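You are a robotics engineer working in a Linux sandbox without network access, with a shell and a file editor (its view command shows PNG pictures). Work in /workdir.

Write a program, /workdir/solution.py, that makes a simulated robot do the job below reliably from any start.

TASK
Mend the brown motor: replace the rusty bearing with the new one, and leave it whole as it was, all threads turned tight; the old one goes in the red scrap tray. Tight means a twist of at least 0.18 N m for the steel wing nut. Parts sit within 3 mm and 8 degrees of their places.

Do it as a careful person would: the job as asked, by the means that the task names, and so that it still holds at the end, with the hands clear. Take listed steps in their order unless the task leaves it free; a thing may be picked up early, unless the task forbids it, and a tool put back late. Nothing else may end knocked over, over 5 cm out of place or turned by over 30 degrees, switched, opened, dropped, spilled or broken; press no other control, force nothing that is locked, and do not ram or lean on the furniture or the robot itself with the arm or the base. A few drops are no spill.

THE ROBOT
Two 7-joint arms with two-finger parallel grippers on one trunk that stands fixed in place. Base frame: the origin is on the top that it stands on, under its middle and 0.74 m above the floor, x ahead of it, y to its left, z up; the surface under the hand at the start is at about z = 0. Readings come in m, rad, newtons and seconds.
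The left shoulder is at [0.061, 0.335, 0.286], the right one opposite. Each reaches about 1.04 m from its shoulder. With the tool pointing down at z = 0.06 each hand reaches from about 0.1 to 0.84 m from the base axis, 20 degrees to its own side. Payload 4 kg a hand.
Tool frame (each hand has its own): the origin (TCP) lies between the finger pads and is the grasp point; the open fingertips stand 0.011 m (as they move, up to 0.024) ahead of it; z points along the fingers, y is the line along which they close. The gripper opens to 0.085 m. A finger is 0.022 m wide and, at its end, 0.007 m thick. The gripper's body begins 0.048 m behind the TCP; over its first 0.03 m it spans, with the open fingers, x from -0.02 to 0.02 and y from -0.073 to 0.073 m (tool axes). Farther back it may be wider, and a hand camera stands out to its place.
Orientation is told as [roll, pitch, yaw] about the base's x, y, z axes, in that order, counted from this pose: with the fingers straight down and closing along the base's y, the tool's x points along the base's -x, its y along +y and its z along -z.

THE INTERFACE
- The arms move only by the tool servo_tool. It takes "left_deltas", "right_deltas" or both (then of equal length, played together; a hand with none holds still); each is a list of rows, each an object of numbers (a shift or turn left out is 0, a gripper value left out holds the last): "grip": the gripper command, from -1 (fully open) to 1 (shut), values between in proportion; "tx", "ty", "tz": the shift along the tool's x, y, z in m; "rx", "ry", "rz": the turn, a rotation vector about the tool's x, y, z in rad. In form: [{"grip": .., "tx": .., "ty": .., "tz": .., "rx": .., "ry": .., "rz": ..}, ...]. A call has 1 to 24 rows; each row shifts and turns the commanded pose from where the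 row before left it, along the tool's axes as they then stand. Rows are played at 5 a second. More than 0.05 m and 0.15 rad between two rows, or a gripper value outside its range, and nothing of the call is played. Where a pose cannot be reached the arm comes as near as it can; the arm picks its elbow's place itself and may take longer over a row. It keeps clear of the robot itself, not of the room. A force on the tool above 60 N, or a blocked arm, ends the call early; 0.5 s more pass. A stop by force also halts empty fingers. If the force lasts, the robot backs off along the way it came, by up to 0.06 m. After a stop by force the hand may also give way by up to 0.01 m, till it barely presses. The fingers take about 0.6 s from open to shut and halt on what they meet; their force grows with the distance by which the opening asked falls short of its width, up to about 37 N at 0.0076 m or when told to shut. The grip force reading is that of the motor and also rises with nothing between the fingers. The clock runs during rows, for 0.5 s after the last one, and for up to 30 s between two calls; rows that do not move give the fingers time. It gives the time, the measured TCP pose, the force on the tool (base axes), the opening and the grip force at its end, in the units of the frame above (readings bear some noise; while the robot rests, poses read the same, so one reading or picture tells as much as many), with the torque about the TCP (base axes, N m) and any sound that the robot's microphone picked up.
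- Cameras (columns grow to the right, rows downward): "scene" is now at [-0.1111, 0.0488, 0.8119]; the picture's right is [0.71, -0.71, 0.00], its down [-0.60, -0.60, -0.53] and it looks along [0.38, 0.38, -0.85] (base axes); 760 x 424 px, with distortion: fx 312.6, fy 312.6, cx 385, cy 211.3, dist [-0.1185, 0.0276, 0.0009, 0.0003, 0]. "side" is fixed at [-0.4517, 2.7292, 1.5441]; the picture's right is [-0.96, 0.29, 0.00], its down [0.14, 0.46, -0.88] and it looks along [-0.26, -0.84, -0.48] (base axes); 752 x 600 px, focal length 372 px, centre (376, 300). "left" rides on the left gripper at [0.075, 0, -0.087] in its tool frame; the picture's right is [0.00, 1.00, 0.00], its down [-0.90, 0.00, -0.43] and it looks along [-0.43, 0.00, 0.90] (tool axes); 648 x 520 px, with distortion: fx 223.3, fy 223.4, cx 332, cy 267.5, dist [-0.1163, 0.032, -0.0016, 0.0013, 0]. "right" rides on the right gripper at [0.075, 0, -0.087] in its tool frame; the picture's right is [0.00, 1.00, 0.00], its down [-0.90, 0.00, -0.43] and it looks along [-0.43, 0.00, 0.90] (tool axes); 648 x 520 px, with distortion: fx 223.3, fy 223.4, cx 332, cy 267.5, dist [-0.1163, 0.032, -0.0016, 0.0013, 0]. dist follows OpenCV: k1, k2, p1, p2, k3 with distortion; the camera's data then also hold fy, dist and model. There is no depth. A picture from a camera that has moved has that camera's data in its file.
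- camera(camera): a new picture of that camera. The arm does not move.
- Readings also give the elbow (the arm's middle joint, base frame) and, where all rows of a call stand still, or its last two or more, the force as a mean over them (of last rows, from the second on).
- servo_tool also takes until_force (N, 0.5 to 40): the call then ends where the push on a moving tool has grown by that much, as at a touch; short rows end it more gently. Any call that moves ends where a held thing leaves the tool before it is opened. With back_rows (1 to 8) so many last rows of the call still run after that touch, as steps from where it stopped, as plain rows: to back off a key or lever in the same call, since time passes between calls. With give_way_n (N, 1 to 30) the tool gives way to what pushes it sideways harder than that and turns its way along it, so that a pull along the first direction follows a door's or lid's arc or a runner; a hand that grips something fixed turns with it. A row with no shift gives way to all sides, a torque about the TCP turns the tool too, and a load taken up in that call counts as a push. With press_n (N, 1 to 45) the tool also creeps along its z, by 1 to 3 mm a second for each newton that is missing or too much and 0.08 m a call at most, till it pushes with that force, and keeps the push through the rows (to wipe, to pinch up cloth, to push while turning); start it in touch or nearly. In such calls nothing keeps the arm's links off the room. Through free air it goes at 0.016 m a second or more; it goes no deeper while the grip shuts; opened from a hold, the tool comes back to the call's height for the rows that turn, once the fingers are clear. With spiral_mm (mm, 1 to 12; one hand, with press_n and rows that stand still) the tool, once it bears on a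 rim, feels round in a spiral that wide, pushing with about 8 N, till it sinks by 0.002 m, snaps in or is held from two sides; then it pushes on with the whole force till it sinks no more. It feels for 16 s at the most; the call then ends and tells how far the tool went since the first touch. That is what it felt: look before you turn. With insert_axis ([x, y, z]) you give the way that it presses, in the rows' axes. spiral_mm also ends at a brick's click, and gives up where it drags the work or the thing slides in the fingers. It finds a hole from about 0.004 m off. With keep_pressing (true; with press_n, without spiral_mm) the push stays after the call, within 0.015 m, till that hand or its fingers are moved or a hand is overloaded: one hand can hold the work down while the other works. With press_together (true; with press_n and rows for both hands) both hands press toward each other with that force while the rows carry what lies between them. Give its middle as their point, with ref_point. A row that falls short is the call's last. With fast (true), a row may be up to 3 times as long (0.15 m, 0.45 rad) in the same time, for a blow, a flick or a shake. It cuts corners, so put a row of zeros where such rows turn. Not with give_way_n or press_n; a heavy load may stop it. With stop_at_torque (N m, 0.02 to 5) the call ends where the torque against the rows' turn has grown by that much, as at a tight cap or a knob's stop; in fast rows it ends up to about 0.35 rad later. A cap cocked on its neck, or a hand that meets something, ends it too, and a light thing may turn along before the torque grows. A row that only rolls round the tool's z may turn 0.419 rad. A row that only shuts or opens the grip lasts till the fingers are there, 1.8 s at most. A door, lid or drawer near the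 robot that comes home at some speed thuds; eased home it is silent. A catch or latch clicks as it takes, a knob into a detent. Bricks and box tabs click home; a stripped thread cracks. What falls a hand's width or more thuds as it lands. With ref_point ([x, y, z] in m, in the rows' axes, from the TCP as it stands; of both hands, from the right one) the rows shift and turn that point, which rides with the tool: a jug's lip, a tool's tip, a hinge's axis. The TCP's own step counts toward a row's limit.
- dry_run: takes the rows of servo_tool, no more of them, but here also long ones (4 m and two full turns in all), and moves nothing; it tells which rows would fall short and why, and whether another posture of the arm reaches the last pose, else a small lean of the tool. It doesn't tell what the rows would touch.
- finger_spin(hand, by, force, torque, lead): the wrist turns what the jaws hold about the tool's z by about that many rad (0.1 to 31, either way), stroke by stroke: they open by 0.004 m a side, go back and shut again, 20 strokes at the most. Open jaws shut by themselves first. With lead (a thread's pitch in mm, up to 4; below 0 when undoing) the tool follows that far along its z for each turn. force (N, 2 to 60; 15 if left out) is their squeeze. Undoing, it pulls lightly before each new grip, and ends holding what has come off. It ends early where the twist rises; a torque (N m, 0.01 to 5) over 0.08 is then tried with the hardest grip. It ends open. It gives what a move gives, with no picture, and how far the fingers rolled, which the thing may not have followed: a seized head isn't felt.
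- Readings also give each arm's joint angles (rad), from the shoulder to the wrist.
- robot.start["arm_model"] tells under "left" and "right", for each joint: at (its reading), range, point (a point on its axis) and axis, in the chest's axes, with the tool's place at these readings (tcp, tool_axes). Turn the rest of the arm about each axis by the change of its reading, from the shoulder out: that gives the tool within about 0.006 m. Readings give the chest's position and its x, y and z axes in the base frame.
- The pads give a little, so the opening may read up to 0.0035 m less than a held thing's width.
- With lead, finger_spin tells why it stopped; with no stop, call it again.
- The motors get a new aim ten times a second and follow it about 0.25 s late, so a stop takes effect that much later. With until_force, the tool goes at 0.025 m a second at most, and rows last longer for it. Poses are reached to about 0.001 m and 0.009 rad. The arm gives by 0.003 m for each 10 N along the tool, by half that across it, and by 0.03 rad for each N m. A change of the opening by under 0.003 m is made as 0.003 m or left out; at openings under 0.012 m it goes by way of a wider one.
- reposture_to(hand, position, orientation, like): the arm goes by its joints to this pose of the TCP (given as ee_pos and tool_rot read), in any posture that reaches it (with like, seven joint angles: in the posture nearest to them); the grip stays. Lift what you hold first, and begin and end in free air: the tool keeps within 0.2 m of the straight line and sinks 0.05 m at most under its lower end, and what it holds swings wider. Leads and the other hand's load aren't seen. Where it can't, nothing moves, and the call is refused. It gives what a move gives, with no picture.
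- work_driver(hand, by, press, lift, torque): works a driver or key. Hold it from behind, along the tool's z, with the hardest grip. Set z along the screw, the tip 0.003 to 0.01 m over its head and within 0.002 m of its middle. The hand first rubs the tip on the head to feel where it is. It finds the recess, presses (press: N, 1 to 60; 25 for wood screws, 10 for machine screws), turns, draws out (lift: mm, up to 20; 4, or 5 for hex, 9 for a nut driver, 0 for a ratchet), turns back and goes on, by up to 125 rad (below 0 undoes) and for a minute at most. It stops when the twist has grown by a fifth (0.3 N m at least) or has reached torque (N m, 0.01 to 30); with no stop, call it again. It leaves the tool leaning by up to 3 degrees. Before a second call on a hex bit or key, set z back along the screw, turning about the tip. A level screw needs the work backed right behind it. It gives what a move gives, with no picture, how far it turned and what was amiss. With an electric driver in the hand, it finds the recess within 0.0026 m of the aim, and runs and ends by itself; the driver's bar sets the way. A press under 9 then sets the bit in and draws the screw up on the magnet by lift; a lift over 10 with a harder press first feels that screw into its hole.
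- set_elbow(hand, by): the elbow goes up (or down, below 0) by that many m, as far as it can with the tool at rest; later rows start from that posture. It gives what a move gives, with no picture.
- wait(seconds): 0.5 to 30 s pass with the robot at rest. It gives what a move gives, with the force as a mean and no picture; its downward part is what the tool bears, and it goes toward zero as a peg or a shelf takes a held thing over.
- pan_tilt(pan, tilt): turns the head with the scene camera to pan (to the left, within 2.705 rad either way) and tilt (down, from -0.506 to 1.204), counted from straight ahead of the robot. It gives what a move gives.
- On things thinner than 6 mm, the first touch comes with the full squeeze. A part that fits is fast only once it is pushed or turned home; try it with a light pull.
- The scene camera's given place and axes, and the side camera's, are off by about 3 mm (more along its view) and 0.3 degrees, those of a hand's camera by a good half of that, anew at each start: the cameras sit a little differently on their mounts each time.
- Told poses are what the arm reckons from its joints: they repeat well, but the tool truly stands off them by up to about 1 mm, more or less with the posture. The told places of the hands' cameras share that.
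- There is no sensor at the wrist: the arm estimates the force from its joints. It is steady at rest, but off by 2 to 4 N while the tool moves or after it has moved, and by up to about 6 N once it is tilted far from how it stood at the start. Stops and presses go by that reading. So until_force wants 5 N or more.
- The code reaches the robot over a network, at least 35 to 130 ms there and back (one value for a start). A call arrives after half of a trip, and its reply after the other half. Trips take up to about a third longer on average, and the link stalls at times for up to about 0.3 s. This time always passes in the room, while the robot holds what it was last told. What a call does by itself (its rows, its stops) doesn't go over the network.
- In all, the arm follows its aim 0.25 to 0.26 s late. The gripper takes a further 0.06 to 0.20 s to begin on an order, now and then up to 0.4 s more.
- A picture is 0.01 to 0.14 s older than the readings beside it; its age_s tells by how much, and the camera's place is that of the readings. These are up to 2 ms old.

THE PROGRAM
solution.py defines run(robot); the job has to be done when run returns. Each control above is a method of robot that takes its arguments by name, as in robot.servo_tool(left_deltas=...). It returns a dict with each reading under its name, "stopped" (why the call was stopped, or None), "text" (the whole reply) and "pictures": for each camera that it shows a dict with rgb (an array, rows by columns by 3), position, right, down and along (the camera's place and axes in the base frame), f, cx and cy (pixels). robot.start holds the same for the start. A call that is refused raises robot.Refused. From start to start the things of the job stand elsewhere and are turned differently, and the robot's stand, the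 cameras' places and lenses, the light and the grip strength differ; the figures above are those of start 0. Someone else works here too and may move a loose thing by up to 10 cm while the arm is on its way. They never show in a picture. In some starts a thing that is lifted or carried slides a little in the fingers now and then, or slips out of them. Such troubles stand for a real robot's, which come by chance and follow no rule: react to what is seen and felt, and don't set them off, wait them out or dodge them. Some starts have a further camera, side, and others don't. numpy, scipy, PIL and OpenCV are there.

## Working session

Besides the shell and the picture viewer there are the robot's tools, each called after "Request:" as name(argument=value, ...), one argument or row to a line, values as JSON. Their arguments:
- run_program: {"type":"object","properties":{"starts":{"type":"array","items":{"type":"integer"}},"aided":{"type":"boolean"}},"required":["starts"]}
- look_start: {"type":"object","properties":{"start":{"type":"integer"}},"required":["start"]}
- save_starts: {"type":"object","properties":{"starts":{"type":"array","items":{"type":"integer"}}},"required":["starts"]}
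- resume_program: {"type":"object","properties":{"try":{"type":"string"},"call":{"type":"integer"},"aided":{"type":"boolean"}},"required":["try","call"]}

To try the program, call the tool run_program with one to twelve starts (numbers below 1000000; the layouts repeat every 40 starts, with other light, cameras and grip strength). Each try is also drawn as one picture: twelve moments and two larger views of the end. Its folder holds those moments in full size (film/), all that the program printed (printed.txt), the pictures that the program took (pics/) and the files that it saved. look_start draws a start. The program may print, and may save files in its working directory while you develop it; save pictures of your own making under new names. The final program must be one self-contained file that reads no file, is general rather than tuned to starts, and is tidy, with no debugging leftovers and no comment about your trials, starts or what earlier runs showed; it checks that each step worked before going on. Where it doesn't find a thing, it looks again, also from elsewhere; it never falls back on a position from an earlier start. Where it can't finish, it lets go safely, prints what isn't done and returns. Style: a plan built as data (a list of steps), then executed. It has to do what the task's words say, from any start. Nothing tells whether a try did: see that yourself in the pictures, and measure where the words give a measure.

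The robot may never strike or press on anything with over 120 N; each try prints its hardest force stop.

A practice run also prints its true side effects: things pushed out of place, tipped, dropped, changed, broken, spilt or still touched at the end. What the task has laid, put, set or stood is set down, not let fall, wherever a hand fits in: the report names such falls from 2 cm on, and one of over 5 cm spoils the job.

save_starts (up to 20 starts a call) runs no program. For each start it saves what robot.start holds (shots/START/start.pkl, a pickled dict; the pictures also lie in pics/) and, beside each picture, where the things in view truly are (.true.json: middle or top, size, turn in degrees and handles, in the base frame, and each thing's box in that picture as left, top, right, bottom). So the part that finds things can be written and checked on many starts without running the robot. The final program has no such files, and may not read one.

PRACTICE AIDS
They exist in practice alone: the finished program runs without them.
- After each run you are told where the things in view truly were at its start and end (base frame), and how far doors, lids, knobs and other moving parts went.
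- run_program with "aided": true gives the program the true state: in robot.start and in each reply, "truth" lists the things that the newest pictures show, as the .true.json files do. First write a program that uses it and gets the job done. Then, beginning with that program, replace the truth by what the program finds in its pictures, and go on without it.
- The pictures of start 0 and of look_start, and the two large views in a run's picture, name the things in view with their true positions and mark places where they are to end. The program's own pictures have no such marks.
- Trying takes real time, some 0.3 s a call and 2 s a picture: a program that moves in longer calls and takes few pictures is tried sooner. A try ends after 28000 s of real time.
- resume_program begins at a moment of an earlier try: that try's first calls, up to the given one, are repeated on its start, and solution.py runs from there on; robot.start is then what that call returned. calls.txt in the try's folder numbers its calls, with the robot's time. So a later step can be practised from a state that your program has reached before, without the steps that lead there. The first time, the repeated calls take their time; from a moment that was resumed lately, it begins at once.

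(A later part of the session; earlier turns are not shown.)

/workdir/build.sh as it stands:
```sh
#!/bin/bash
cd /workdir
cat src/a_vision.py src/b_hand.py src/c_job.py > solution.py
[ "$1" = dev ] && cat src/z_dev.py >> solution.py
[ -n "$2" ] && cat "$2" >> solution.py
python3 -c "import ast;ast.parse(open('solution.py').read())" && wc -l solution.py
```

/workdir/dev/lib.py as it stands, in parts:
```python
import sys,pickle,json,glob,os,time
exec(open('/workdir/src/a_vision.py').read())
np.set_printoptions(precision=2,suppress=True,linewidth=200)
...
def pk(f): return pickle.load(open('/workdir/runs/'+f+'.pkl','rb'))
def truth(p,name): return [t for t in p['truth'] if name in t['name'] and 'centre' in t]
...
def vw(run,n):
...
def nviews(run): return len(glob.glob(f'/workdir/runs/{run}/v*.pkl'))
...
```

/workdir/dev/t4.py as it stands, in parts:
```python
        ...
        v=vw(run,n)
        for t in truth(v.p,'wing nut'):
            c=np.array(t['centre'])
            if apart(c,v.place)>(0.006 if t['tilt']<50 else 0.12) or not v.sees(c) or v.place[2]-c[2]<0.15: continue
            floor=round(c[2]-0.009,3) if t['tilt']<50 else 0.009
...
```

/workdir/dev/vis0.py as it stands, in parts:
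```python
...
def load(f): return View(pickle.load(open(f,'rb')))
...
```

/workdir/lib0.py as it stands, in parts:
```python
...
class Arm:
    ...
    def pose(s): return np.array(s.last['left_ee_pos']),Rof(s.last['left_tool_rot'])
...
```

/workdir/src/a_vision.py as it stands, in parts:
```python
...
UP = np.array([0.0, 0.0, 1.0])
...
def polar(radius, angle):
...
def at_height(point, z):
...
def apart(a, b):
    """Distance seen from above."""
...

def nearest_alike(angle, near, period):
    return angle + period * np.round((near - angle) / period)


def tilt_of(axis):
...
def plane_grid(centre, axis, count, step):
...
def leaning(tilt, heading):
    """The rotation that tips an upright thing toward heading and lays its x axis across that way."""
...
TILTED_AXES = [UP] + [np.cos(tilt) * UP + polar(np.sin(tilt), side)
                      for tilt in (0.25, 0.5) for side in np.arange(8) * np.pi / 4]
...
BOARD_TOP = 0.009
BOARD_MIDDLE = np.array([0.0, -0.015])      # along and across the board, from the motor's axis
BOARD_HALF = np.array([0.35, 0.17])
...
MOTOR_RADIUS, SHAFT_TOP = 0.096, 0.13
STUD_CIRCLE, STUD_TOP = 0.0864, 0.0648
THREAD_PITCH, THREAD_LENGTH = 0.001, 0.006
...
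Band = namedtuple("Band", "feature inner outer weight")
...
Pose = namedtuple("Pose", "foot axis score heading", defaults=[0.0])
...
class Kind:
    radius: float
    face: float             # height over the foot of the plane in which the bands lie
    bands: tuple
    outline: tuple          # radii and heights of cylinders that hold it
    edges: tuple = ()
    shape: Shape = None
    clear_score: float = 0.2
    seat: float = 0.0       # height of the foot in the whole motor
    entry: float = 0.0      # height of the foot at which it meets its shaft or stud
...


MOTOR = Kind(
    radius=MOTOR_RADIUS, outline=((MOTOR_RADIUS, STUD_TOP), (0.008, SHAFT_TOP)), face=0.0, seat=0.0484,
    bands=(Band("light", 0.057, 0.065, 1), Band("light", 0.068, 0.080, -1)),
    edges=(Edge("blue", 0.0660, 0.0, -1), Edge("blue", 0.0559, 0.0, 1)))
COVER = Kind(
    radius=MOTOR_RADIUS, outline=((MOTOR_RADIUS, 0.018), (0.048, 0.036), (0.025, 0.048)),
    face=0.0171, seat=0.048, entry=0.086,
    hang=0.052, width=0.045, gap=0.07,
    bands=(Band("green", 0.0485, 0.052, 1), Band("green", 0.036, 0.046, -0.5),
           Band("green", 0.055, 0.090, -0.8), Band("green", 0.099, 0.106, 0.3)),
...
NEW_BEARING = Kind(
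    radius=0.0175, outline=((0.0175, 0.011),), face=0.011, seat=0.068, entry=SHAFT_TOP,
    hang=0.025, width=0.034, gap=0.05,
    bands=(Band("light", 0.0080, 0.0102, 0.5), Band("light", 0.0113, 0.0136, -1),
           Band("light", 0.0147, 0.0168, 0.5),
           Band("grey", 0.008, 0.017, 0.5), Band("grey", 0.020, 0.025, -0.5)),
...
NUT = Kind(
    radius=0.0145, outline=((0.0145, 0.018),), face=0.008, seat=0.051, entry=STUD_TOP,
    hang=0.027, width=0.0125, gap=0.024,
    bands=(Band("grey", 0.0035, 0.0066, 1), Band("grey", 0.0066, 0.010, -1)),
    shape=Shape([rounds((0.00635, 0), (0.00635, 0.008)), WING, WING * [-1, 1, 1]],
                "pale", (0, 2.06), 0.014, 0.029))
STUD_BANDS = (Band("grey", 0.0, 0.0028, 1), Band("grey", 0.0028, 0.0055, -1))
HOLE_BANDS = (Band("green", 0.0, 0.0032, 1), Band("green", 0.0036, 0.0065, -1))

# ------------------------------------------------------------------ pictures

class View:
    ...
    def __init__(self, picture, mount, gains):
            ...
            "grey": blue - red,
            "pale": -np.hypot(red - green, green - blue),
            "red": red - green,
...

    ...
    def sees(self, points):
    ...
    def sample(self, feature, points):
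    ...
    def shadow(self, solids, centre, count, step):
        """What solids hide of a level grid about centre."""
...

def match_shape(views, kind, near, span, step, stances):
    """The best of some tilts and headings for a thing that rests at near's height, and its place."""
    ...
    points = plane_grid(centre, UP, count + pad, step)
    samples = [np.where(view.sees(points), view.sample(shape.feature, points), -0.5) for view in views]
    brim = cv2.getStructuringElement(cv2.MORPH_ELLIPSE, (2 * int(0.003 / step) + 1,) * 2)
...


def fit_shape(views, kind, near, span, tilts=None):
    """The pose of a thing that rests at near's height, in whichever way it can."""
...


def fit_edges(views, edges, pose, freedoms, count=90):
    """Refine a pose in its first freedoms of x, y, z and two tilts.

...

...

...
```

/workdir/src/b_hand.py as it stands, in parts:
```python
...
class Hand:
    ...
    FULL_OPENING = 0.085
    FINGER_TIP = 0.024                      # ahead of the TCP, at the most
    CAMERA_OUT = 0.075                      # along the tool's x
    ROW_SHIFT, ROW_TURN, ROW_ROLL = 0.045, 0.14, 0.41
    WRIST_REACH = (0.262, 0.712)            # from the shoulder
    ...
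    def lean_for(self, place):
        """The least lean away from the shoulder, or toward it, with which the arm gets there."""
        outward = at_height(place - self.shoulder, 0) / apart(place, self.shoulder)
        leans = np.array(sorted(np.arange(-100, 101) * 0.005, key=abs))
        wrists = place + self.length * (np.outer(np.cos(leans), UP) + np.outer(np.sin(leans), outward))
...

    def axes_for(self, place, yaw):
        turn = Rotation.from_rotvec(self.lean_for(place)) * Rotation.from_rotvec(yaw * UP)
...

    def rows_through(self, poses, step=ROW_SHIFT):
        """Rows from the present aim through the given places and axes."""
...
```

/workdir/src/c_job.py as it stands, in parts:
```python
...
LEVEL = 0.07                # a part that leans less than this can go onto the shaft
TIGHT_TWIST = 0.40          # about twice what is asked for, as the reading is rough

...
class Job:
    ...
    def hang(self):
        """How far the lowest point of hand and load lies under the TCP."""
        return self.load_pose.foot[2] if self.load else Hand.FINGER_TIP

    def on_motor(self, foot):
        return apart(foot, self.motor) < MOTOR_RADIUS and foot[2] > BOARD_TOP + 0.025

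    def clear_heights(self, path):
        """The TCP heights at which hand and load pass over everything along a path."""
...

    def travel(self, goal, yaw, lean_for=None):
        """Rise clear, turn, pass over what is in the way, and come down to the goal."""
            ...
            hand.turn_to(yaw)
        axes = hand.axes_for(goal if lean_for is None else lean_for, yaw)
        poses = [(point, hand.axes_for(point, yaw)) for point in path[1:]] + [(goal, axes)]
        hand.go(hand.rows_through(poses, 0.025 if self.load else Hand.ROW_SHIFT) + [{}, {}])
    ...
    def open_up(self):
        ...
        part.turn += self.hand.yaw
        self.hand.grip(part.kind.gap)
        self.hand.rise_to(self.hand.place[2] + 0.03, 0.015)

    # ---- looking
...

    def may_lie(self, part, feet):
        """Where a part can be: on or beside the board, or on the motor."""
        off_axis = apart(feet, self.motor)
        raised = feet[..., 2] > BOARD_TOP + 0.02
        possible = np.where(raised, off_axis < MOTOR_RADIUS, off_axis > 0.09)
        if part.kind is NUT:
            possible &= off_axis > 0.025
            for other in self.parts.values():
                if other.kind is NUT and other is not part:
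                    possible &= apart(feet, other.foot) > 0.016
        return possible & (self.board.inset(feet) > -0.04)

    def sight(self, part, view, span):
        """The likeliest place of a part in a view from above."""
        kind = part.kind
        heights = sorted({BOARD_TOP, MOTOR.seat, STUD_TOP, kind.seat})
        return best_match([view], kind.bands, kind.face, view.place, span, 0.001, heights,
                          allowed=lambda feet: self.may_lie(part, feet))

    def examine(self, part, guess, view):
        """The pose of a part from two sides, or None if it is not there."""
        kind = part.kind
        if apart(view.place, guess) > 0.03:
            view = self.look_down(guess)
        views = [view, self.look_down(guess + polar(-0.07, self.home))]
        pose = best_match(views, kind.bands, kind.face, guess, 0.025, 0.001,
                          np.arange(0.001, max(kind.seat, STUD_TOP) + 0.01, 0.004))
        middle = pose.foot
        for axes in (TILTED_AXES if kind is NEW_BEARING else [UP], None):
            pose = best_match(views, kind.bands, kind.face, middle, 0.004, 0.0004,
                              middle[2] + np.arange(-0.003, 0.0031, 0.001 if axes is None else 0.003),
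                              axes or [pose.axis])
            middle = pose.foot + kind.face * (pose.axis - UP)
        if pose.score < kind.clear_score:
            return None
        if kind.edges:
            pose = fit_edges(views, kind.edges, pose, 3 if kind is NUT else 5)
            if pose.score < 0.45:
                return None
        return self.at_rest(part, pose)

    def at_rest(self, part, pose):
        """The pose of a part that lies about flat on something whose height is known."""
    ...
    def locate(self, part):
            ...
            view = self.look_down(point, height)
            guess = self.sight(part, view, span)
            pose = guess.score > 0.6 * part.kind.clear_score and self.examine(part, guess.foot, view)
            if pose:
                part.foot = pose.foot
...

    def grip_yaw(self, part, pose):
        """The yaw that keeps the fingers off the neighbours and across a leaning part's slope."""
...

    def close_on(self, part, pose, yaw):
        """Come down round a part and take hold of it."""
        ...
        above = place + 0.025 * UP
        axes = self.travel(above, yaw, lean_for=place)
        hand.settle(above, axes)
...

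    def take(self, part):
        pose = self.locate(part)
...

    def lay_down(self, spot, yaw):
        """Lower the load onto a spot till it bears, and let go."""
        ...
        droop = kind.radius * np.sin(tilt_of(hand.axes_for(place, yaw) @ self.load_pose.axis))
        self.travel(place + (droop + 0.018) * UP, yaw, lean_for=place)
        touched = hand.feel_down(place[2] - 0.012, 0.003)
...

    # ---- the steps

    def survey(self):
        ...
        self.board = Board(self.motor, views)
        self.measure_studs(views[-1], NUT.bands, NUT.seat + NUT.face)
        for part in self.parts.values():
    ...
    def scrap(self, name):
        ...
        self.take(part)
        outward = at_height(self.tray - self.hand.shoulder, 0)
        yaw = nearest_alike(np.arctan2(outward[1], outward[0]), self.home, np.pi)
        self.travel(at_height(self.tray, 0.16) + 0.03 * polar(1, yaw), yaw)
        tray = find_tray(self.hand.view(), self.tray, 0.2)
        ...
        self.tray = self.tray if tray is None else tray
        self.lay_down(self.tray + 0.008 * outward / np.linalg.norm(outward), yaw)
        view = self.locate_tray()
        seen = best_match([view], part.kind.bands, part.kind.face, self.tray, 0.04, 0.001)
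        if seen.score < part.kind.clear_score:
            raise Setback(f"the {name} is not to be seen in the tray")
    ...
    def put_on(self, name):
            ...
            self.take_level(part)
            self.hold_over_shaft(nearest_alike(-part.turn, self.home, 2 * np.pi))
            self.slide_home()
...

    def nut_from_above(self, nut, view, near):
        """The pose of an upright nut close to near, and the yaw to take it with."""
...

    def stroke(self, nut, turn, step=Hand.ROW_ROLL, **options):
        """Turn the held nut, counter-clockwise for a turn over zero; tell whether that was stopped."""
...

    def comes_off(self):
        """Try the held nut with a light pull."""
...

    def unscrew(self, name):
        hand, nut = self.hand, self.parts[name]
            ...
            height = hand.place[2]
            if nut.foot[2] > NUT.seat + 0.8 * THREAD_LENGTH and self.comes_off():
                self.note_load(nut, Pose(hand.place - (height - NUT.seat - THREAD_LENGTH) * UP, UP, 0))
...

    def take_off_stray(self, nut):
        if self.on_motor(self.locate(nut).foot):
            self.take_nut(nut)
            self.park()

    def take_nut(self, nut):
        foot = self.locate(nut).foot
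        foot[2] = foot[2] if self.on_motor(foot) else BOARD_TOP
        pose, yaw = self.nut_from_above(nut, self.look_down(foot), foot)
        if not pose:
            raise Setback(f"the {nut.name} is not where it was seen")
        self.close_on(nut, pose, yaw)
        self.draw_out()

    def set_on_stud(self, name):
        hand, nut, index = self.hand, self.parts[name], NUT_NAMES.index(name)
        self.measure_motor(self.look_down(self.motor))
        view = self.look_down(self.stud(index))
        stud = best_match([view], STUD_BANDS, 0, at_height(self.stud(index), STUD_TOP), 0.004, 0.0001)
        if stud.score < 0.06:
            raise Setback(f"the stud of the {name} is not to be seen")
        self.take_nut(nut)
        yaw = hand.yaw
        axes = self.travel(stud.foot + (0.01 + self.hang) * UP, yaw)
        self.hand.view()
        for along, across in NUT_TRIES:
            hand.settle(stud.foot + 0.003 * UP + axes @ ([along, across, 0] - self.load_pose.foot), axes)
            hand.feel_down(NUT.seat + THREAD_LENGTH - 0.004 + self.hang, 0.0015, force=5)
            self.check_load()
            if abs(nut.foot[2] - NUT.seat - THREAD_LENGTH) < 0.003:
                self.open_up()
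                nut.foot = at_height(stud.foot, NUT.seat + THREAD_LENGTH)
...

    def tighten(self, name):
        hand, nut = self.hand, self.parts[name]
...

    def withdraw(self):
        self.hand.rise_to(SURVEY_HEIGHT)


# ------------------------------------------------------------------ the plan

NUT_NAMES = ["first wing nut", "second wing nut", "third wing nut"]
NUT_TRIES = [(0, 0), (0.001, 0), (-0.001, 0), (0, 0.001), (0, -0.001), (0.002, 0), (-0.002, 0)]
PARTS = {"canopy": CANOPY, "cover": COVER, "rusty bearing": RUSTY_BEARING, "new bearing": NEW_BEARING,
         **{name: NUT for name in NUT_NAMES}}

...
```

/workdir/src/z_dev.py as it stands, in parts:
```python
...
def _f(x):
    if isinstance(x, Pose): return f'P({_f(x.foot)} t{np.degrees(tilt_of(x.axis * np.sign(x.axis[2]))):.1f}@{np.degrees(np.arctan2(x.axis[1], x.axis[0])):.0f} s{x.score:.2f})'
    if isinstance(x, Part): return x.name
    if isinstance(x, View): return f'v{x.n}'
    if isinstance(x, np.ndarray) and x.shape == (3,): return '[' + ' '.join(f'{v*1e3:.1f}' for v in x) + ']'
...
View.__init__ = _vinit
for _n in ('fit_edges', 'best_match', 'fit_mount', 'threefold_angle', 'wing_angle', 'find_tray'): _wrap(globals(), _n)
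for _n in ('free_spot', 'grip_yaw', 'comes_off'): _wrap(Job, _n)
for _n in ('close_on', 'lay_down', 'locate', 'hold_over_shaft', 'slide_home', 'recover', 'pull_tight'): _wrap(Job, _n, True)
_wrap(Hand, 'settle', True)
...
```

```bash
cd /workdir && cat > dev/t5.py <<'EOF'
exec(open('/workdir/dev/lib.py').read())
from multiprocessing import Pool
cv2.setNumThreads(1)
def blobs(kind):
    f=kind.shape.feature
    return (Band(f,0,0.55*kind.radius,1),Band(f,1.15*kind.radius,1.4*kind.radius,-1))
def purity(v,kind,pose,floor):
    step=kind.radius/20; pad=int((1.3*kind.radius+0.004)/step)
    turn=leaning(tilt_of(pose.axis),pose.heading); so=[turn.apply(s)+pose.foot for s in kind.shape.solids]
    c=at_height(np.vstack(so).mean(0),floor+kind.face)
    m=v.shadow(so,c,pad,step); reg=cv2.dilate(m,cv2.getStructuringElement(cv2.MORPH_ELLIPSE,(2*int(0.003/step)+1,)*2))>0
    s=v.sample(kind.shape.feature,plane_grid(c,UP,pad,step))
    return np.corrcoef(m[reg],s[reg])[0,1]
def one(a):
    run,n,name,kind=a
    v=vw(run,n); st=pk(run+'/state1'); motor=st['motor']; ang=st['board']
    if v.place[2]<0.25 or v.p['opening']<0.02: return []
    def inset(p):
        l=(p-motor)@polar(1,[ang,ang+np.pi/2]).T; return np.min(BOARD_HALF-np.abs(l-BOARD_MIDDLE),-1)
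    spots=[]; out=[]
    def allowed(feet):
        off=apart(feet,motor); ok=np.where(feet[...,2]>0.03,off<0.096,off>0.09)&(inset(feet)>-0.04)
        for s in spots: ok&=apart(feet,s)>kind.radius
        return ok
    for k in range(6):
        b=best_match([v],blobs(kind),kind.face,v.place,0.12 if v.place[2]<0.3 else 0.22,0.001,[0.009,0.051],allowed=allowed)
        if not np.isfinite(b.score): break
        spots.append(b.foot)
        p=fit_shape([v],kind,b.foot,0.008)
        near=[(np.linalg.norm(np.array(t['centre'])-p.foot-0.009*p.axis),t['name']) for t in v.p['truth'] if 'centre' in t and 'board' not in t['name']]
        d,nm=min(near) if near else (1,'')
        out.append((run,n,k,b.score,p.score,purity(v,kind,p,b.foot[2]),d,nm,np.degrees(tilt_of(p.axis)),p.foot,v.place[2],apart(p.foot,v.place),apart(p.foot,motor)))
    return out
if __name__=='__main__':
    jobs=[(run,n,'nut',NUT) for run in ['016_start%d'%k for k in (3,4,10,12,16,20,23,28)]+['015_start0'] for n in range(8,min(nviews(run),110)+1,2)]
    t0=time.time()
    with Pool(os.cpu_count()) as P: R=sum(P.map(one,jobs),[])
    print(time.time()-t0,len(R),os.cpu_count()); pickle.dump(R,open('dev/t5.pkl','wb'))
    tr=[r for r in R if r[6]<0.01 and 'nut' in r[7]]; fa=[r for r in R if not(r[6]<0.01 and 'nut' in r[7])]
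    for nm,S in (('true',tr),('false',fa)):
        a=np.array([r[2:6] for r in S]); print(nm,len(S)); print(np.percentile(a,[0,1,5,50,95,99,100],axis=0).T)
    for r in sorted(fa,key=lambda r:-r[4])[:12]: print(*[f'{x:.3f}' if isinstance(x,float) else x for x in r])
    print()
    for r in sorted(fa,key=lambda r:-r[5])[:8]: print(*[f'{x:.3f}' if isinstance(x,float) else x for x in r])
    print()
    for r in sorted(tr,key=lambda r:r[5])[:8]: print(*[f'{x:.3f}' if isinstance(x,float) else x for x in r])
EOF
python3 dev/t5.py
```

```text
323.7029478549957 1974 2
true 278
[[0.   0.   0.   2.   5.   5.   5.  ]
 [0.14 0.15 0.19 0.25 0.36 0.37 0.39]
 [0.12 0.13 0.15 0.2  0.31 0.33 0.34]
 [0.09 0.26 0.66 0.81 0.86 0.87 0.89]]
false 1696
[[ 0.    0.    0.    3.    5.    5.    5.  ]
 [ 0.05  0.08  0.12  0.26  0.38  0.48  0.55]
 [ 0.04  0.07  0.09  0.17  0.24  0.26  0.29]
 [-0.28  0.17  0.26  0.43  0.65  0.7   0.75]]
016_start28 84 0 0.553 0.293 0.506 0.049 motor top cover 118.029 [0.46 0.58 0.06] 0.259 0.125 0.041
016_start12 44 0 0.369 0.293 0.667 0.021 motor top cover 0.000 [0.38 0.33 0.01] 0.262 0.083 0.246
016_start28 52 0 0.316 0.289 0.643 0.021 motor top cover 0.000 [0.38 0.33 0.01] 0.259 0.083 0.249
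016_start12 32 3 0.349 0.279 0.336 0.057 ceiling fan motor 0.000 [0.52 0.51 0.05] 0.358 0.168 0.057
016_start28 56 0 0.302 0.277 0.640 0.021 motor top cover 0.000 [0.4  0.37 0.01] 0.259 0.082 0.205
016_start28 78 0 0.513 0.276 0.496 0.049 motor top cover 118.029 [0.46 0.59 0.06] 0.259 0.125 0.041
016_start12 26 5 0.334 0.274 0.318 0.057 ceiling fan motor 0.000 [0.52 0.52 0.05] 0.358 0.168 0.057
016_start23 30 0 0.368 0.269 0.518 0.015 ceiling fan motor 118.029 [0.51 0.59 0.06] 0.264 0.006 0.009
016_start23 76 0 0.529 0.269 0.446 0.050 motor top cover 118.029 [0.49 0.62 0.06] 0.264 0.124 0.041
016_start28 26 3 0.331 0.269 0.323 0.056 ceiling fan motor 0.000 [0.52 0.51 0.05] 0.354 0.162 0.055
016_start12 26 0 0.541 0.268 0.295 0.070 red scrap tray 118.029 [0.19 0.47 0.02] 0.358 0.194 0.307
016_start12 72 0 0.492 0.267 0.495 0.048 ceiling fan motor 118.029 [0.46 0.58 0.06] 0.263 0.125 0.038

016_start12 14 4 0.300 0.226 0.755 0.046 steel wing nut 0.000 [0.51 0.66 0.01] 0.262 0.106 0.106
016_start12 10 3 0.305 0.231 0.735 0.046 steel wing nut 0.000 [0.51 0.66 0.01] 0.263 0.107 0.106
016_start28 10 3 0.304 0.223 0.727 0.046 steel wing nut 0.000 [0.51 0.66 0.01] 0.259 0.108 0.107
016_start23 10 3 0.293 0.195 0.724 0.046 steel wing nut 0.000 [0.55 0.69 0.01] 0.264 0.105 0.106
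016_start28 14 3 0.310 0.225 0.720 0.046 steel wing nut 0.000 [0.51 0.66 0.01] 0.259 0.107 0.107
016_start23 14 4 0.287 0.201 0.712 0.046 steel wing nut 0.000 [0.55 0.69 0.01] 0.263 0.106 0.106
016_start12 14 0 0.396 0.255 0.711 0.045 steel wing nut 0.000 [0.56 0.48 0.01] 0.262 0.104 0.104
016_start23 18 1 0.347 0.219 0.710 0.046 steel wing nut 0.000 [0.59 0.51 0.01] 0.263 0.106 0.104

016_start20 88 1 0.202 0.152 0.087 0.001 steel wing nut 0.000 [0.64 0.6  0.01] 0.266 0.157 0.160
016_start20 86 1 0.197 0.151 0.095 0.002 steel wing nut 0.000 [0.64 0.6  0.01] 0.266 0.156 0.161
016_start12 56 5 0.231 0.178 0.250 0.003 steel wing nut 0.000 [0.63 0.53 0.01] 0.263 0.160 0.149
016_start12 50 4 0.238 0.184 0.267 0.002 steel wing nut 0.000 [0.63 0.53 0.01] 0.262 0.159 0.148
016_start3 74 0 0.201 0.152 0.469 0.004 steel wing nut 118.029 [0.51 0.64 0.06] 0.265 0.118 0.089
015_start0 46 3 0.158 0.165 0.605 0.003 steel wing nut 0.000 [0.36 0.48 0.01] 0.260 0.149 0.149
015_start0 80 3 0.185 0.164 0.609 0.003 steel wing nut 0.000 [0.36 0.48 0.01] 0.261 0.148 0.150
015_start0 44 5 0.146 0.165 0.618 0.003 steel wing nut 0.000 [0.36 0.48 0.01] 0.260 0.149 0.149
```

```bash
cd /workdir && python3 - <<'EOF'
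p='/workdir/src/a_vision.py'
s=open(p).read()
s=s.replace('''"pale": -np.hypot(red - green, green - blue),''','''"pale": np.clip((0.41 - np.hypot(red - green, green - blue)) / 0.2, 0, 1),''')
s=s.replace('''np.where(view.sees(points), view.sample(shape.feature, points), -0.5) for view in views]''','''np.where(view.sees(points), view.sample(shape.feature, points), 0.5) for view in views]''')
open(p,'w').write(s)
p='/workdir/dev/t5.py'
s=open(p).read()
s=s.replace("range(8,min(nviews(run),110)+1,2)","range(8,min(nviews(run),110)+1,4)")
s=s.replace("        for s in spots:","        for t in truth(v.p,'wing nut'):\n            if t['centre'][2]>0.04: ok&=apart(feet,v.place+(np.array(t['centre'])-v.place)*(v.place[2]-0.017)/(v.place[2]-0.06))>0.016*(feet[...,2]<0.03)\n        for s in spots:")
open(p,'w').write(s)
EOF
python3 dev/t4.py; python3 dev/t5.py
```

```text
39.28117918968201
board 51
 mean [ 0.01  0.    0.    0.7  -0.31 -0.12  0.   -0.08 -0.09  0.48]
 std  [0.   0.   0.   0.03 0.7  0.68 0.   0.07 0.07 0.58]
 min  [ 0.01  0.    0.    0.59 -1.62 -1.41 -0.   -0.26 -0.27 -0.57]
 max  [0.01 0.   0.   0.75 1.28 1.38 0.   0.03 0.1  1.86]
stud 76
 mean [ 0.05  0.    0.    0.82 -0.27 -0.03  0.   -0.07  0.01  0.02]
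 std  [0.   0.   0.   0.04 0.6  0.77 0.   0.17 0.13 0.67]
 min  [ 0.05  0.    0.    0.7  -1.62 -1.41  0.   -0.46 -0.24 -1.43]
 max  [0.06 0.   0.   0.89 1.28 1.9  0.   0.39 0.28 1.86]
lying 2
 mean [  0.01 118.   118.03   0.73  -0.62   1.19  -0.45   2.39  -3.65   1.01]
 std  [0.   0.   0.   0.03 0.18 0.1  0.   1.5  2.13 0.72]
 min  [  0.01 118.   118.03   0.7   -0.8    1.09  -0.45   0.89  -5.78   0.3 ]
 max  [  0.01 118.   118.03   0.76  -0.44   1.29  -0.45   3.89  -1.52   1.73]
171.9437952041626 1026 2
true 192
[[0.   0.   0.   1.   3.   5.   5.  ]
 [0.36 0.43 0.6  0.75 0.9  0.93 0.97]
 [0.32 0.36 0.43 0.68 0.8  0.84 0.85]
 [0.55 0.57 0.64 0.79 0.89 0.91 0.92]]
false 834
[[0.   0.   0.   3.   5.   5.   5.  ]
 [0.17 0.21 0.29 0.53 0.86 1.   1.  ]
 [0.13 0.15 0.2  0.36 0.5  0.57 0.63]
 [0.18 0.26 0.4  0.5  0.62 0.66 0.71]]
016_start28 52 0 0.765 0.627 0.675 0.021 motor top cover 0.000 [0.38 0.33 0.01] 0.259 0.083 0.249
015_start0 40 0 0.789 0.622 0.712 0.015 motor top cover 0.000 [0.39 0.33 0.01] 0.261 0.001 0.243
016_start4 24 0 0.810 0.617 0.706 0.015 motor top cover 0.000 [0.38 0.31 0.01] 0.263 0.003 0.264
016_start12 44 0 0.838 0.617 0.666 0.021 motor top cover 0.000 [0.38 0.33 0.01] 0.262 0.083 0.245
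016_start28 56 0 0.733 0.605 0.665 0.021 motor top cover 0.000 [0.4  0.37 0.01] 0.259 0.082 0.205
015_start0 24 0 0.832 0.605 0.665 0.015 motor top cover 0.000 [0.39 0.33 0.01] 0.261 0.002 0.243
016_start4 40 1 0.671 0.605 0.667 0.021 motor top cover 0.000 [0.36 0.31 0.01] 0.263 0.083 0.270
016_start12 24 1 0.851 0.578 0.667 0.015 motor top cover 0.000 [0.39 0.33 0.01] 0.262 0.002 0.241
016_start23 48 0 0.675 0.573 0.642 0.021 motor top cover 0.000 [0.41 0.36 0.01] 0.264 0.083 0.251
016_start10 24 0 0.861 0.572 0.642 0.015 motor top cover 0.000 [0.39 0.33 0.01] 0.264 0.004 0.243
016_start28 24 0 0.857 0.566 0.634 0.015 motor top cover 0.000 [0.39 0.33 0.01] 0.259 0.003 0.242
015_start0 104 2 0.740 0.524 0.577 0.048 ceiling fan motor 118.029 [0.47 0.52 0.06] 0.261 0.124 0.038

015_start0 40 0 0.789 0.622 0.712 0.015 motor top cover 0.000 [0.39 0.33 0.01] 0.261 0.001 0.243
016_start4 24 0 0.810 0.617 0.706 0.015 motor top cover 0.000 [0.38 0.31 0.01] 0.263 0.003 0.264
016_start16 84 1 0.638 0.450 0.698 0.039 steel wing nut 0.000 [0.5  0.6  0.05] 0.263 0.052 0.048
016_start28 52 0 0.765 0.627 0.675 0.021 motor top cover 0.000 [0.38 0.33 0.01] 0.259 0.083 0.249
016_start4 40 1 0.671 0.605 0.667 0.021 motor top cover 0.000 [0.36 0.31 0.01] 0.263 0.083 0.270
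016_start12 24 1 0.851 0.578 0.667 0.015 motor top cover 0.000 [0.39 0.33 0.01] 0.262 0.002 0.241
016_start12 44 0 0.838 0.617 0.666 0.021 motor top cover 0.000 [0.38 0.33 0.01] 0.262 0.083 0.245
016_start28 56 0 0.733 0.605 0.665 0.021 motor top cover 0.000 [0.4  0.37 0.01] 0.259 0.082 0.205

016_start3 80 1 0.592 0.404 0.549 0.002 steel wing nut 0.000 [0.5  0.64 0.05] 0.263 0.060 0.087
016_start12 64 2 0.360 0.317 0.554 0.005 steel wing nut 0.000 [0.5  0.64 0.05] 0.263 0.149 0.089
016_start20 8 2 0.554 0.362 0.567 0.003 steel wing nut 0.000 [0.55 0.5  0.05] 0.360 0.176 0.085
016_start16 84 2 0.606 0.411 0.588 0.003 steel wing nut 0.000 [0.5  0.64 0.05] 0.263 0.073 0.087
016_start4 80 1 0.581 0.422 0.589 0.002 steel wing nut 0.000 [0.51 0.64 0.05] 0.263 0.094 0.089
015_start0 44 2 0.553 0.466 0.596 0.006 steel wing nut 118.029 [0.36 0.48 0.02] 0.260 0.143 0.144
016_start10 84 1 0.603 0.485 0.597 0.002 steel wing nut 0.000 [0.51 0.64 0.05] 0.263 0.095 0.088
016_start12 56 3 0.621 0.421 0.611 0.002 steel wing nut 0.000 [0.63 0.54 0.01] 0.263 0.159 0.148
```

```bash
cd /workdir && python3 - <<'EOF'
def sub(s,a,b,n=1):
    assert s.count(a)>=1,a
    assert n==0 or s.count(a)==n,(s.count(a),a)
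    return s.replace(a,b)
def between(s,a,b,new):
    i=s.index(a); j=s.index(b,i); return s[:i]+new+s[j:]
p='/workdir/src/a_vision.py'
s=open(p).read()
s=sub(s,'''    face: float             # height over the foot of the plane in which the bands lie
    bands: tuple
    outline: tuple          # radii and heights of cylinders that hold it
''','''    outline: tuple          # radii and heights of cylinders that hold it
    face: float             # height over the foot of the plane in which the bands lie
    bands: tuple = ()
''')
s=sub(s,'''    clear_score: float = 0.2
''','')
s=sub(s,'''    bands=(Band("grey", 0.0035, 0.0066, 1), Band("grey", 0.0066, 0.010, -1)),
''','')
s=sub(s,'''STUD_BANDS =''','''HUB_BANDS = (Band("grey", 0.0035, 0.0066, 1), Band("grey", 0.0066, 0.010, -1))
STUD_BANDS =''')
s=sub(s,'''HOLE_BANDS = (Band("green", 0.0, 0.0032, 1), Band("green", 0.0036, 0.0065, -1))
''','''HOLE_BANDS = (Band("green", 0.0, 0.0032, 1), Band("green", 0.0036, 0.0065, -1))
CLEAR_BANDS, CLEAR_SHAPE = 0.2, 0.5         # scores from which a thing counts as seen
''')
s=sub(s,'''def nearest_alike''','''def way(start, end):
    """The level direction from start to end."""
    return at_height(end - start, 0) / apart(start, end)


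def bearing_of(direction):
    return np.arctan2(direction[1], direction[0])


def nearest_alike'''.replace('bearing_of','angle_of'))
s=between(s,'def fit_shape','def fit_edges','''def shape_middle(kind, pose):
    """The point under the middle of a thing, at the height on which it rests."""
    corners = pose.foot + leaning(tilt_of(pose.axis), pose.heading).apply(np.vstack(kind.shape.solids))
    return at_height(corners.mean(0), corners[:, 2].min())


def fit_shape(view, kind, near, span, tilts=None):
    """The pose of a thing that rests at near's height, in whichever way it can."""
    stances = product(tilts or kind.shape.tilts, np.arange(24) * np.pi / 12)
    rough = match_shape(view, kind, near, span, kind.radius / 20, stances)
    stances = product([tilt_of(rough.axis)], rough.heading + np.arange(-0.2, 0.21, 0.025))
    return match_shape(view, kind, shape_middle(kind, rough), 0.002, kind.radius / 70, stances)


''')
s=between(s,'def match_shape','def shape_middle','''def match_shape(view, kind, near, span, step, stances):
    """The best of some tilts and headings for a thing that rests at near's height, and its place."""
    shape, best = kind.shape, Pose(near, UP, -np.inf)
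    centre = near + kind.face * UP
    count, pad = int(span / step), int((1.3 * kind.radius + 0.004) / step)
    points = plane_grid(centre, UP, count + pad, step)
    sample = np.where(view.sees(points), view.sample(shape.feature, points), np.float32(0.5))
    brim = cv2.getStructuringElement(cv2.MORPH_ELLIPSE, (2 * int(0.003 / step) + 1,) * 2)
    for tilt, heading in stances:
        turn = leaning(tilt, heading)
        solids = [turn.apply(solid) for solid in shape.solids]
        corners = np.vstack(solids)
        foot = near - at_height(corners.mean(0), corners[:, 2].min())
        inside = view.shadow([solid + foot for solid in solids], centre, pad, step)
        around = cv2.dilate(inside, brim) - inside
        template = inside / inside.sum() - around / max(around.sum(), 1)
        scores = cv2.matchTemplate(sample, template.astype(np.float32), cv2.TM_CCORR)
        row, column = np.unravel_index(scores.argmax(), scores.shape)
        if scores[row, column] > best.score:
            best = Pose(foot + step * np.array([column - count, row - count, 0]), turn.apply(UP),
                        float(scores[row, column]), heading)
    return best


''')
open(p,'w').write(s)

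p='/workdir/src/b_hand.py'
s=open(p).read()
s=sub(s,'''    FINGER_TIP = 0.024                      # ahead of the TCP, at the most
''','''    FINGER_TIP = 0.024                      # ahead of the TCP, at the most
    FINGER_WIDTH, FINGER_LINK = 0.022, 0.057
''')
s=sub(s,'''        outward = at_height(place - self.shoulder, 0) / apart(place, self.shoulder)
''','''        outward = way(self.shoulder, place)
''')
s=between(s,'    def axes_for','    def rows_through','''    def axes_for(self, place, yaw, lean=0.0):
        """The tool's axes: leaning toward its camera by lean, or else only as its reach demands."""
        turn = Rotation.from_euler("yz", [-lean, yaw])
        if not lean:
            turn = Rotation.from_rotvec(self.lean_for(place)) * turn
        return turn.as_matrix() @ self.DOWN

    def tip_at(self, opening):
        """How far the fingertips stand ahead of the TCP."""
        return self.FINGER_TIP - self.FINGER_LINK + np.sqrt(self.FINGER_LINK ** 2 - (opening / 2 - 0.0055) ** 2)

''')
open(p,'w').write(s)

p='/workdir/src/c_job.py'
s=open(p).read()
s=sub(s,'''TIGHT_TWIST =''','''FALLEN = 1.0                # a part that leans more than this lies on its side
TIP_IN, TIP_OUT = 0.61, -0.91       # the hand's leans when it takes such a part and when it stands it up
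TIGHT_TWIST =''')
s=sub(s,'''        return self.load_pose.foot[2] if self.load else Hand.FINGER_TIP
''','''        return self.load_pose.foot[2] if self.load else Hand.FINGER_TIP

    def wrist_allows(self, yaw):
        """The nearest to a yaw that the wrist can turn."""
        return np.clip(nearest_alike(yaw, self.home, 2 * np.pi), self.home - 2.7, self.home + 2.7)
''')
s=sub(s,'''    def clear_heights''','''    def by_flange(self, part, foot):
        """Whether a part lies under the motor's flange, or too near it for upright fingers."""
        return (part.kind is not COVER and not self.on_motor(foot)
                and apart(foot, self.motor) < MOTOR_RADIUS + max(part.kind.radius, 0.018))

    def clear_heights''')
s=sub(s,'def travel(self, goal, yaw, lean_for=None):','def travel(self, goal, yaw, axes=None):')
s=sub(s,'''        axes = hand.axes_for(goal if lean_for is None else lean_for, yaw)
''','''        axes = hand.axes_for(goal, yaw) if axes is None else axes
''')
s=sub(s,'''        self.hand.grip(part.kind.gap)
        self.hand.rise_to(self.hand.place[2] + 0.03, 0.015)
''','''        self.hand.grip(max(part.kind.gap, self.hand.opening + 0.011))
        self.hand.rise_to(self.hand.place[2] + 0.03, 0.015)
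''')
s=between(s,'    def may_lie','    def at_rest','''    def may_lie(self, part, feet):
        """Where a part can be: on or beside the board, or on the motor."""
        off_axis = apart(feet, self.motor)
        on_top = (off_axis < MOTOR_RADIUS) & (off_axis > (0.06 if part.kind is NUT else -1))
        raised = feet[..., 2] > BOARD_TOP + 0.02
        return np.where(raised, on_top, off_axis > 0.08) & (self.board.inset(feet) > -0.04)

    def vantage(self, part, foot):
        """Where to look down from: straight above a part, unless the flange may hide it."""
        return foot + 0.1 * way(self.motor, foot) if self.by_flange(part, foot) else foot

    def find_by_rings(self, part, view, span):
        """The pose of a round part that stands about upright, seen from two sides; or None."""
        kind = part.kind
        if not kind.bands:
            return None
        pose = best_match([view], kind.bands, kind.face, view.place, span, 0.001,
                          sorted({BOARD_TOP, MOTOR.seat, STUD_TOP, kind.seat}),
                          allowed=lambda feet: self.may_lie(part, feet))
        if pose.score < 0.6 * CLEAR_BANDS:
            return None
        vantage = self.vantage(part, pose.foot)
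        views = [view if apart(view.place, vantage) < 0.03 else self.look_down(vantage),
                 self.look_down(vantage + polar(-0.07, self.home))]
        step = 0.001 if kind is COVER else 0.0004
        pose = best_match(views, kind.bands, kind.face, pose.foot, 0.025, 2.5 * step,
                          np.arange(0.001, max(kind.seat, STUD_TOP) + 0.01, 0.004))
        middle = pose.foot
        for axes in (TILTED_AXES if kind is NEW_BEARING else [UP], None):
            pose = best_match(views, kind.bands, kind.face, middle, 0.004, step,
                              middle[2] + np.arange(-0.003, 0.0031, 0.001 if axes is None else 0.003),
                              axes or [pose.axis])
            middle = pose.foot + kind.face * (pose.axis - UP)
        if pose.score < CLEAR_BANDS:
            return None
        if kind.edges:
            pose = fit_edges(views, kind.edges, pose, 5)
            if pose.score < 0.45:
                return None
        return self.at_rest(part, pose)

    def shape_guesses(self, part, view, span):
        """The places in a view where a part's shape shows best."""
        kind, guesses = part.kind, []
        blob = (Band(kind.shape.feature, 0, 0.55 * kind.radius, 1),
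                Band(kind.shape.feature, 1.15 * kind.radius, 1.4 * kind.radius, -1))
        taken = [(other.foot, other.kind.radius) for other in self.parts.values()
                 if other is not part and other.foot is not None and apart(other.foot, self.motor) > 0.01]

        def allowed(feet):
            return np.all([self.may_lie(part, feet)] + [apart(feet, foot) > radius for foot, radius in taken], 0)

        for _ in range(5):
            spot = best_match([view], blob, kind.face, view.place, span, 0.001, (BOARD_TOP, NUT.seat),
                              allowed=allowed)
            if spot.score > CLEAR_BANDS:
                taken.append((spot.foot, kind.radius))
                guesses.append(fit_shape(view, kind, spot.foot, 0.008))
        guesses.sort(key=lambda guess: -guess.score)
        return [shape_middle(kind, guess) for guess in guesses[:2] if guess.score > 0.8 * CLEAR_SHAPE]

    def find_by_shape(self, part, view, span):
        """The pose of a part that stands or lies in any way; or None."""
        for middle in self.shape_guesses(part, view, span) if part.kind.shape else ():
            for _ in range(3):
                if not self.on_motor(middle):
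                    middle[2] = self.floor_at(middle)
                vantage = self.vantage(part, middle)
                view = view if apart(view.place, vantage) < 0.006 else self.look_down(vantage)
                pose = fit_shape(view, part.kind, middle, 0.02)
                before, middle = middle, shape_middle(part.kind, pose)
                if pose.score < 0.8 * CLEAR_SHAPE or apart(before, middle) < 0.004:
                    break
            if pose.score > CLEAR_SHAPE and self.may_lie(part, middle):
                return pose
        return None

    def floor_at(self, point):
        return BOARD_TOP if self.board.inset(point) > -0.003 else 0.0

''')
s=sub(s,'''            guess = self.sight(part, view, span)
            pose = guess.score > 0.6 * part.kind.clear_score and self.examine(part, guess.foot, view)
''','''            pose = self.find_by_rings(part, view, span) or self.find_by_shape(part, view, span)
''')
s=between(s,'    def grip_yaw','    def close_on','''    def finger_room(self, part, foot, yaws, gap):
        """For each yaw, how near the open fingers come to a part's neighbours."""
        room = self.board.room(self.discs(part), but=(foot, part.kind.radius + 0.004))
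        fingers = np.stack([foot + polar(side * (gap / 2 + out), yaws + np.pi / 2) + polar(along, yaws)
                            for side in (1, -1) for out in (0, 0.012, 0.025) for along in (-0.011, 0, 0.011)])
        return np.minimum(self.board.read(room, fingers).min(0), 0.012)

    def roomiest_yaw(self, part, pose, gap):
        """The yaw that keeps the fingers off the neighbours and across a leaning part's slope."""
        yaws = self.home + np.arange(-1.9, 1.91, 0.05)
        slope = np.abs(polar(1, yaws + np.pi / 2) @ pose.axis) * (tilt_of(pose.axis) > LEVEL)
        overhang = np.maximum(-self.board.inset(pose.foot - polar(Hand.CAMERA_OUT, yaws)), 0)
        return yaws[np.argmax(self.finger_room(part, pose.foot, yaws, gap) - 0.1 * slope - 0.03 * overhang
                              - 0.001 * np.abs(yaws - self.home))]

    def grip_yaw(self, part, pose):
        if part.kind is NUT:
            return nearest_alike(pose.heading + np.pi / 2, self.home, np.pi)
        if part.kind is COVER or self.seated(part):
            return self.home
        return self.roomiest_yaw(part, pose, part.kind.gap)

''')
s=sub(s,'axes = self.travel(above, yaw, lean_for=place)','axes = self.travel(above, yaw, hand.axes_for(place, yaw))')
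s=sub(s,'self.travel(place + (droop + 0.018) * UP, yaw, lean_for=place)','self.travel(place + (droop + 0.018) * UP, yaw, hand.axes_for(place, yaw))')
s=between(s,'    def take(self','    def lay_down','''    def comes_free(self, pull):
        """Try what the fingers hold with a short pull."""
        hand, height = self.hand, self.hand.place[2]
        hand.go([{"tz": -pull}, {}])
        free = hand.place[2] - height > 0.0025
        if not free:
            hand.go([{"tz": pull}])
        return free

    def take(self, part):
        pose = self.make_ready(part)
        self.close_on(part, pose, self.grip_yaw(part, pose))
        if not self.comes_free(0.006):
            self.open_up()
            raise Setback(f"the {part.name} is held fast")

''')
s=sub(s,'''    # ---- the steps
''','''    # ---- parts that lie awkwardly

    def make_ready(self, part):
        """Find a part, and see to it that it stands upright with room for the fingers."""
        for _ in range(7):
            pose = self.locate(part)
            if self.by_flange(part, pose.foot):
                self.draw_out(part, pose)
            elif tilt_of(pose.axis) > FALLEN:
                self.stand_up(part, pose)
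            elif part.kind is NUT and self.hemmed_in(part, pose):
                self.pinch(part, pose, self.roomiest_yaw(part, pose, NUT.shape.width + 0.012))
                self.park()
            else:
                return pose
        raise Setback(f"the {part.name} cannot be got upright and in the open")

    def hemmed_in(self, nut, pose):
        return (not self.on_motor(pose.foot)
                and self.finger_room(nut, pose.foot, self.grip_yaw(nut, pose), 0.012) == 0)

    def pinch(self, part, pose, yaw, lean=0.0):
        """Take a part by its waist with the corners of the fingertips, however it lies."""
        hand, kind = self.hand, part.kind
        floor = shape_middle(kind, pose)[2]
        waist = pose.foot + kind.shape.waist * pose.axis
        side = np.copysign(Hand.FINGER_WIDTH / 2, lean)
        corner = at_height(waist - polar(side * (1 - abs(lean) / 0.7), yaw), max(floor - 0.0005, waist[2] - 0.012))
        axes = hand.axes_for(waist, yaw, lean)
        place = corner - axes @ [side, 0, hand.tip_at(kind.shape.width)]
        gap = kind.shape.width + 0.014
        hand.grip(gap)
        start = place - 0.06 * axes[:, 2]
        hand.settle(start, self.travel(start, yaw, axes))
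        if not hand.play(hand.rows_through([(place, axes)], 0.005) + [{}], until_force=8):
            hand.settle(place, axes)
        hand.grip(kind.squeeze)
        if hand.opening < kind.width - 0.004:
            hand.grip(gap)
            hand.play(hand.rows_through([(start, axes)], 0.015))
            raise Setback(f"the fingers missed the {part.name}")
        self.note_load(part, Pose(at_height(waist, floor), UP, 0))

    def draw_out(self, part, pose):
        """Reach in under the flange, draw a part out and lay it in the open."""
        hand, outward = self.hand, way(self.motor, pose.foot)
        yaw = nearest_alike(angle_of(outward), self.home, np.pi)
        self.pinch(part, pose, yaw, -0.35 * polar(1, yaw) @ outward)
        lifted = hand.aim + 0.003 * UP
        clear = MOTOR_RADIUS + part.kind.radius + 0.015 - apart(pose.foot, self.motor)
        hand.go(hand.rows_through([(lifted, hand.aim_axes), (lifted + clear * outward, hand.aim_axes)], 0.005))
        self.park()

    def tipping_room(self, room, spots, yaw):
        """What is to spare, of room and of reach, for the hand to lean both ways over spots."""
        board, hand = self.board, self.hand
        line = np.stack([spots + polar(out, yaw) for out in np.linspace(-0.12, 0.15, 10)])
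        spare = [board.read(room, line).min(0) - 0.045, board.inset(line).min(0) + 0.03, board.inset(spots) - 0.07]
        for lean in (TIP_IN, TIP_OUT):
            wrists = spots + 0.03 * UP - hand.length * hand.axes_for(spots, yaw, lean)[:, 2]
            reach = np.linalg.norm(wrists - hand.shoulder, axis=-1)
            spare += [reach - Hand.WRIST_REACH[0] - 0.02, Hand.WRIST_REACH[1] - 0.02 - reach]
        return np.min(spare, 0)

    def stand_up(self, part, pose):
        """Tip a fallen part toward upright, or first carry it to where there is room for that."""
        hand, board = self.hand, self.board
        room = board.room(self.discs(part), but=(pose.foot, part.kind.radius + 0.015))
        yaw = nearest_alike(pose.heading + np.pi, self.home, 2 * np.pi)
        spots, yaws = board.points[::5, ::5], self.home + np.arange(-1.6, 1.61, 0.1)
        spare = np.array([self.tipping_room(room, spots, each) for each in yaws])
        if abs(yaw - self.home) > 1.8 or self.tipping_room(room, pose.foot, yaw) < min(0, spare.max() - 0.015):
            best = np.unravel_index((np.minimum(spare, 0.025) - 0.02 * apart(spots, pose.foot)).argmax(), spare.shape)
            flip = np.pi * (abs(yaw - self.home) > 2.7)
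            self.pinch(part, pose, self.wrist_allows(yaw + flip))
            self.lay_down(spots[best[1:]], self.wrist_allows(yaws[best[0]] + flip))
            return
        share = min(tilt_of(pose.axis) / (TIP_IN - TIP_OUT), 1)
        self.pinch(part, pose, yaw, share * TIP_IN)
        hand.rise_to(BOARD_TOP + 0.06, 0.012)
        hand.go(hand.rows_through([(hand.aim, hand.axes_for(hand.aim, yaw, share * TIP_OUT))]) + [{}])
        hand.feel_down(BOARD_TOP + 0.01, 0.003)
        self.open_up()

    # ---- the steps
''')
s=sub(s,'self.measure_studs(views[-1], NUT.bands,','self.measure_studs(views[-1], HUB_BANDS,')
s=sub(s,'''        outward = at_height(self.tray - self.hand.shoulder, 0)
        yaw = nearest_alike(np.arctan2(outward[1], outward[0]), self.home, np.pi)
''','''        outward = way(self.hand.shoulder, self.tray)
        yaw = nearest_alike(angle_of(outward), self.home, np.pi)
''')
s=sub(s,'0.008 * outward / np.linalg.norm(outward)','0.008 * outward')
s=sub(s,'seen.score < part.kind.clear_score','seen.score < CLEAR_BANDS')
s=sub(s,'self.hold_over_shaft(nearest_alike(-part.turn, self.home, 2 * np.pi))','self.hold_over_shaft(self.wrist_allows(-part.turn))')
s=between(s,'    def nut_from_above','    def stroke','''    def look_at_stud(self, nut):
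        """A view from straight above a nut's stud, and the nut's pose if it sits on it."""
        self.measure_motor(self.look_down(self.motor))
        height = np.clip(nut.foot[2], NUT.seat, NUT.seat + THREAD_LENGTH)
        stud = at_height(self.stud(NUT_NAMES.index(nut.name)), height)
        view = self.look_down(stud)
        pose = fit_shape(view, NUT, stud, 0.006, tilts=[0])
        return view, pose if pose.score > CLEAR_SHAPE and apart(pose.foot, stud) < 0.004 else None

    def grip_nut_on_stud(self, nut):
        """Take hold of a nut on its stud; tell whether it is there."""
        _, pose = self.look_at_stud(nut)
        if pose:
            nut.foot = at_height(pose.foot, NUT.seat)       # should this grip miss, the next goes deeper
            self.close_on(nut, pose, self.grip_yaw(nut, pose))
            nut.foot, self.load = pose.foot, None
        return bool(pose)

''')
s=between(s,'    def comes_off','    def unscrew','')
s=sub(s,'self.comes_off()','self.comes_free(0.004)')
s=between(s,'    def take_off_stray','    def tighten','''    def take_off_stray(self, nut):
        foot = self.locate(nut).foot
        if self.on_motor(foot):
            if apart(foot, self.stud(NUT_NAMES.index(nut.name))) < 0.004:
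                raise Setback(f"the {nut.name} is still on its stud")
            self.take(nut)
            self.park()

    def set_on_stud(self, name):
        hand, nut = self.hand, self.parts[name]
        view, pose = self.look_at_stud(nut)
        if pose:
            nut.foot = at_height(pose.foot, NUT.seat + THREAD_LENGTH)
            return
        stud = best_match([view], STUD_BANDS, 0, at_height(self.stud(NUT_NAMES.index(name)), STUD_TOP), 0.004, 0.0001)
        if stud.score < 0.06:
            raise Setback(f"the stud of the {name} is not to be seen")
        self.take(nut)
        axes = self.travel(stud.foot + (0.01 + self.hang) * UP, hand.yaw)
        for along, across in NUT_TRIES:
            hand.settle(stud.foot + 0.003 * UP + axes @ ([along, across, 0] - self.load_pose.foot), axes)
            hand.feel_down(NUT.seat + THREAD_LENGTH - 0.004 + self.hang, 0.0015, force=5)
            self.check_load()
            if abs(nut.foot[2] - NUT.seat - THREAD_LENGTH) < 0.003:
                self.open_up()
                nut.foot = at_height(stud.foot, NUT.seat + THREAD_LENGTH)
                return
            hand.rise_to(STUD_TOP + 0.003 + self.hang)
        raise Setback(f"the {name} does not go onto its stud")

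''')
s=between(s,'    def withdraw','# ------------------------------------------------------------------ the plan','''    def withdraw(self):
        """Set down whatever is still held, and raise the hand clear."""
        hand = self.hand
        if self.load:
            hand.feel_down(self.hang - 0.005, 0.005)
            hand.play([hand.grip_row(max(self.load.kind.gap, hand.opening + 0.011))])
        hand.play(hand.rows_to_height(max(hand.aim[2], SURVEY_HEIGHT), 0.02))


''')
s=sub(s,'''NUT_TRIES = [(0, 0), (0.001, 0), (-0.001, 0), (0, 0.001), (0, -0.001), (0.002, 0), (-0.002, 0)]''',
'''NUT_TRIES = 0.001 * np.array(sorted(product(range(-2, 3), repeat=2), key=np.linalg.norm)[:13])''')
open(p,'w').write(s)

p='/workdir/src/z_dev.py'
s=open(p).read()
s=sub(s,"'wing_angle', 'find_tray')","'fit_shape', 'find_tray')")
s=sub(s,"'comes_off')","'comes_free', 'hemmed_in')")
s=sub(s,"'recover', 'pull_tight')","'recover', 'pull_tight', 'pinch', 'stand_up', 'draw_out')")
s=sub(s,"s{x.score:.2f})'","s{x.score:.2f} h{np.degrees(x.heading):.0f})'")
s=sub(s,"if isinstance(x, Part): return x.name","if isinstance(x, Part): return x.name\n    if isinstance(x, Kind): return '.'")
open(p,'w').write(s)
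EOF
./build.sh dev && python3 dev/mock.py 2>&1 | tail -5; python3 -m pyflakes solution.py | head
```

```text
1503 solution.py
python3.13: No module named pyflakes
```

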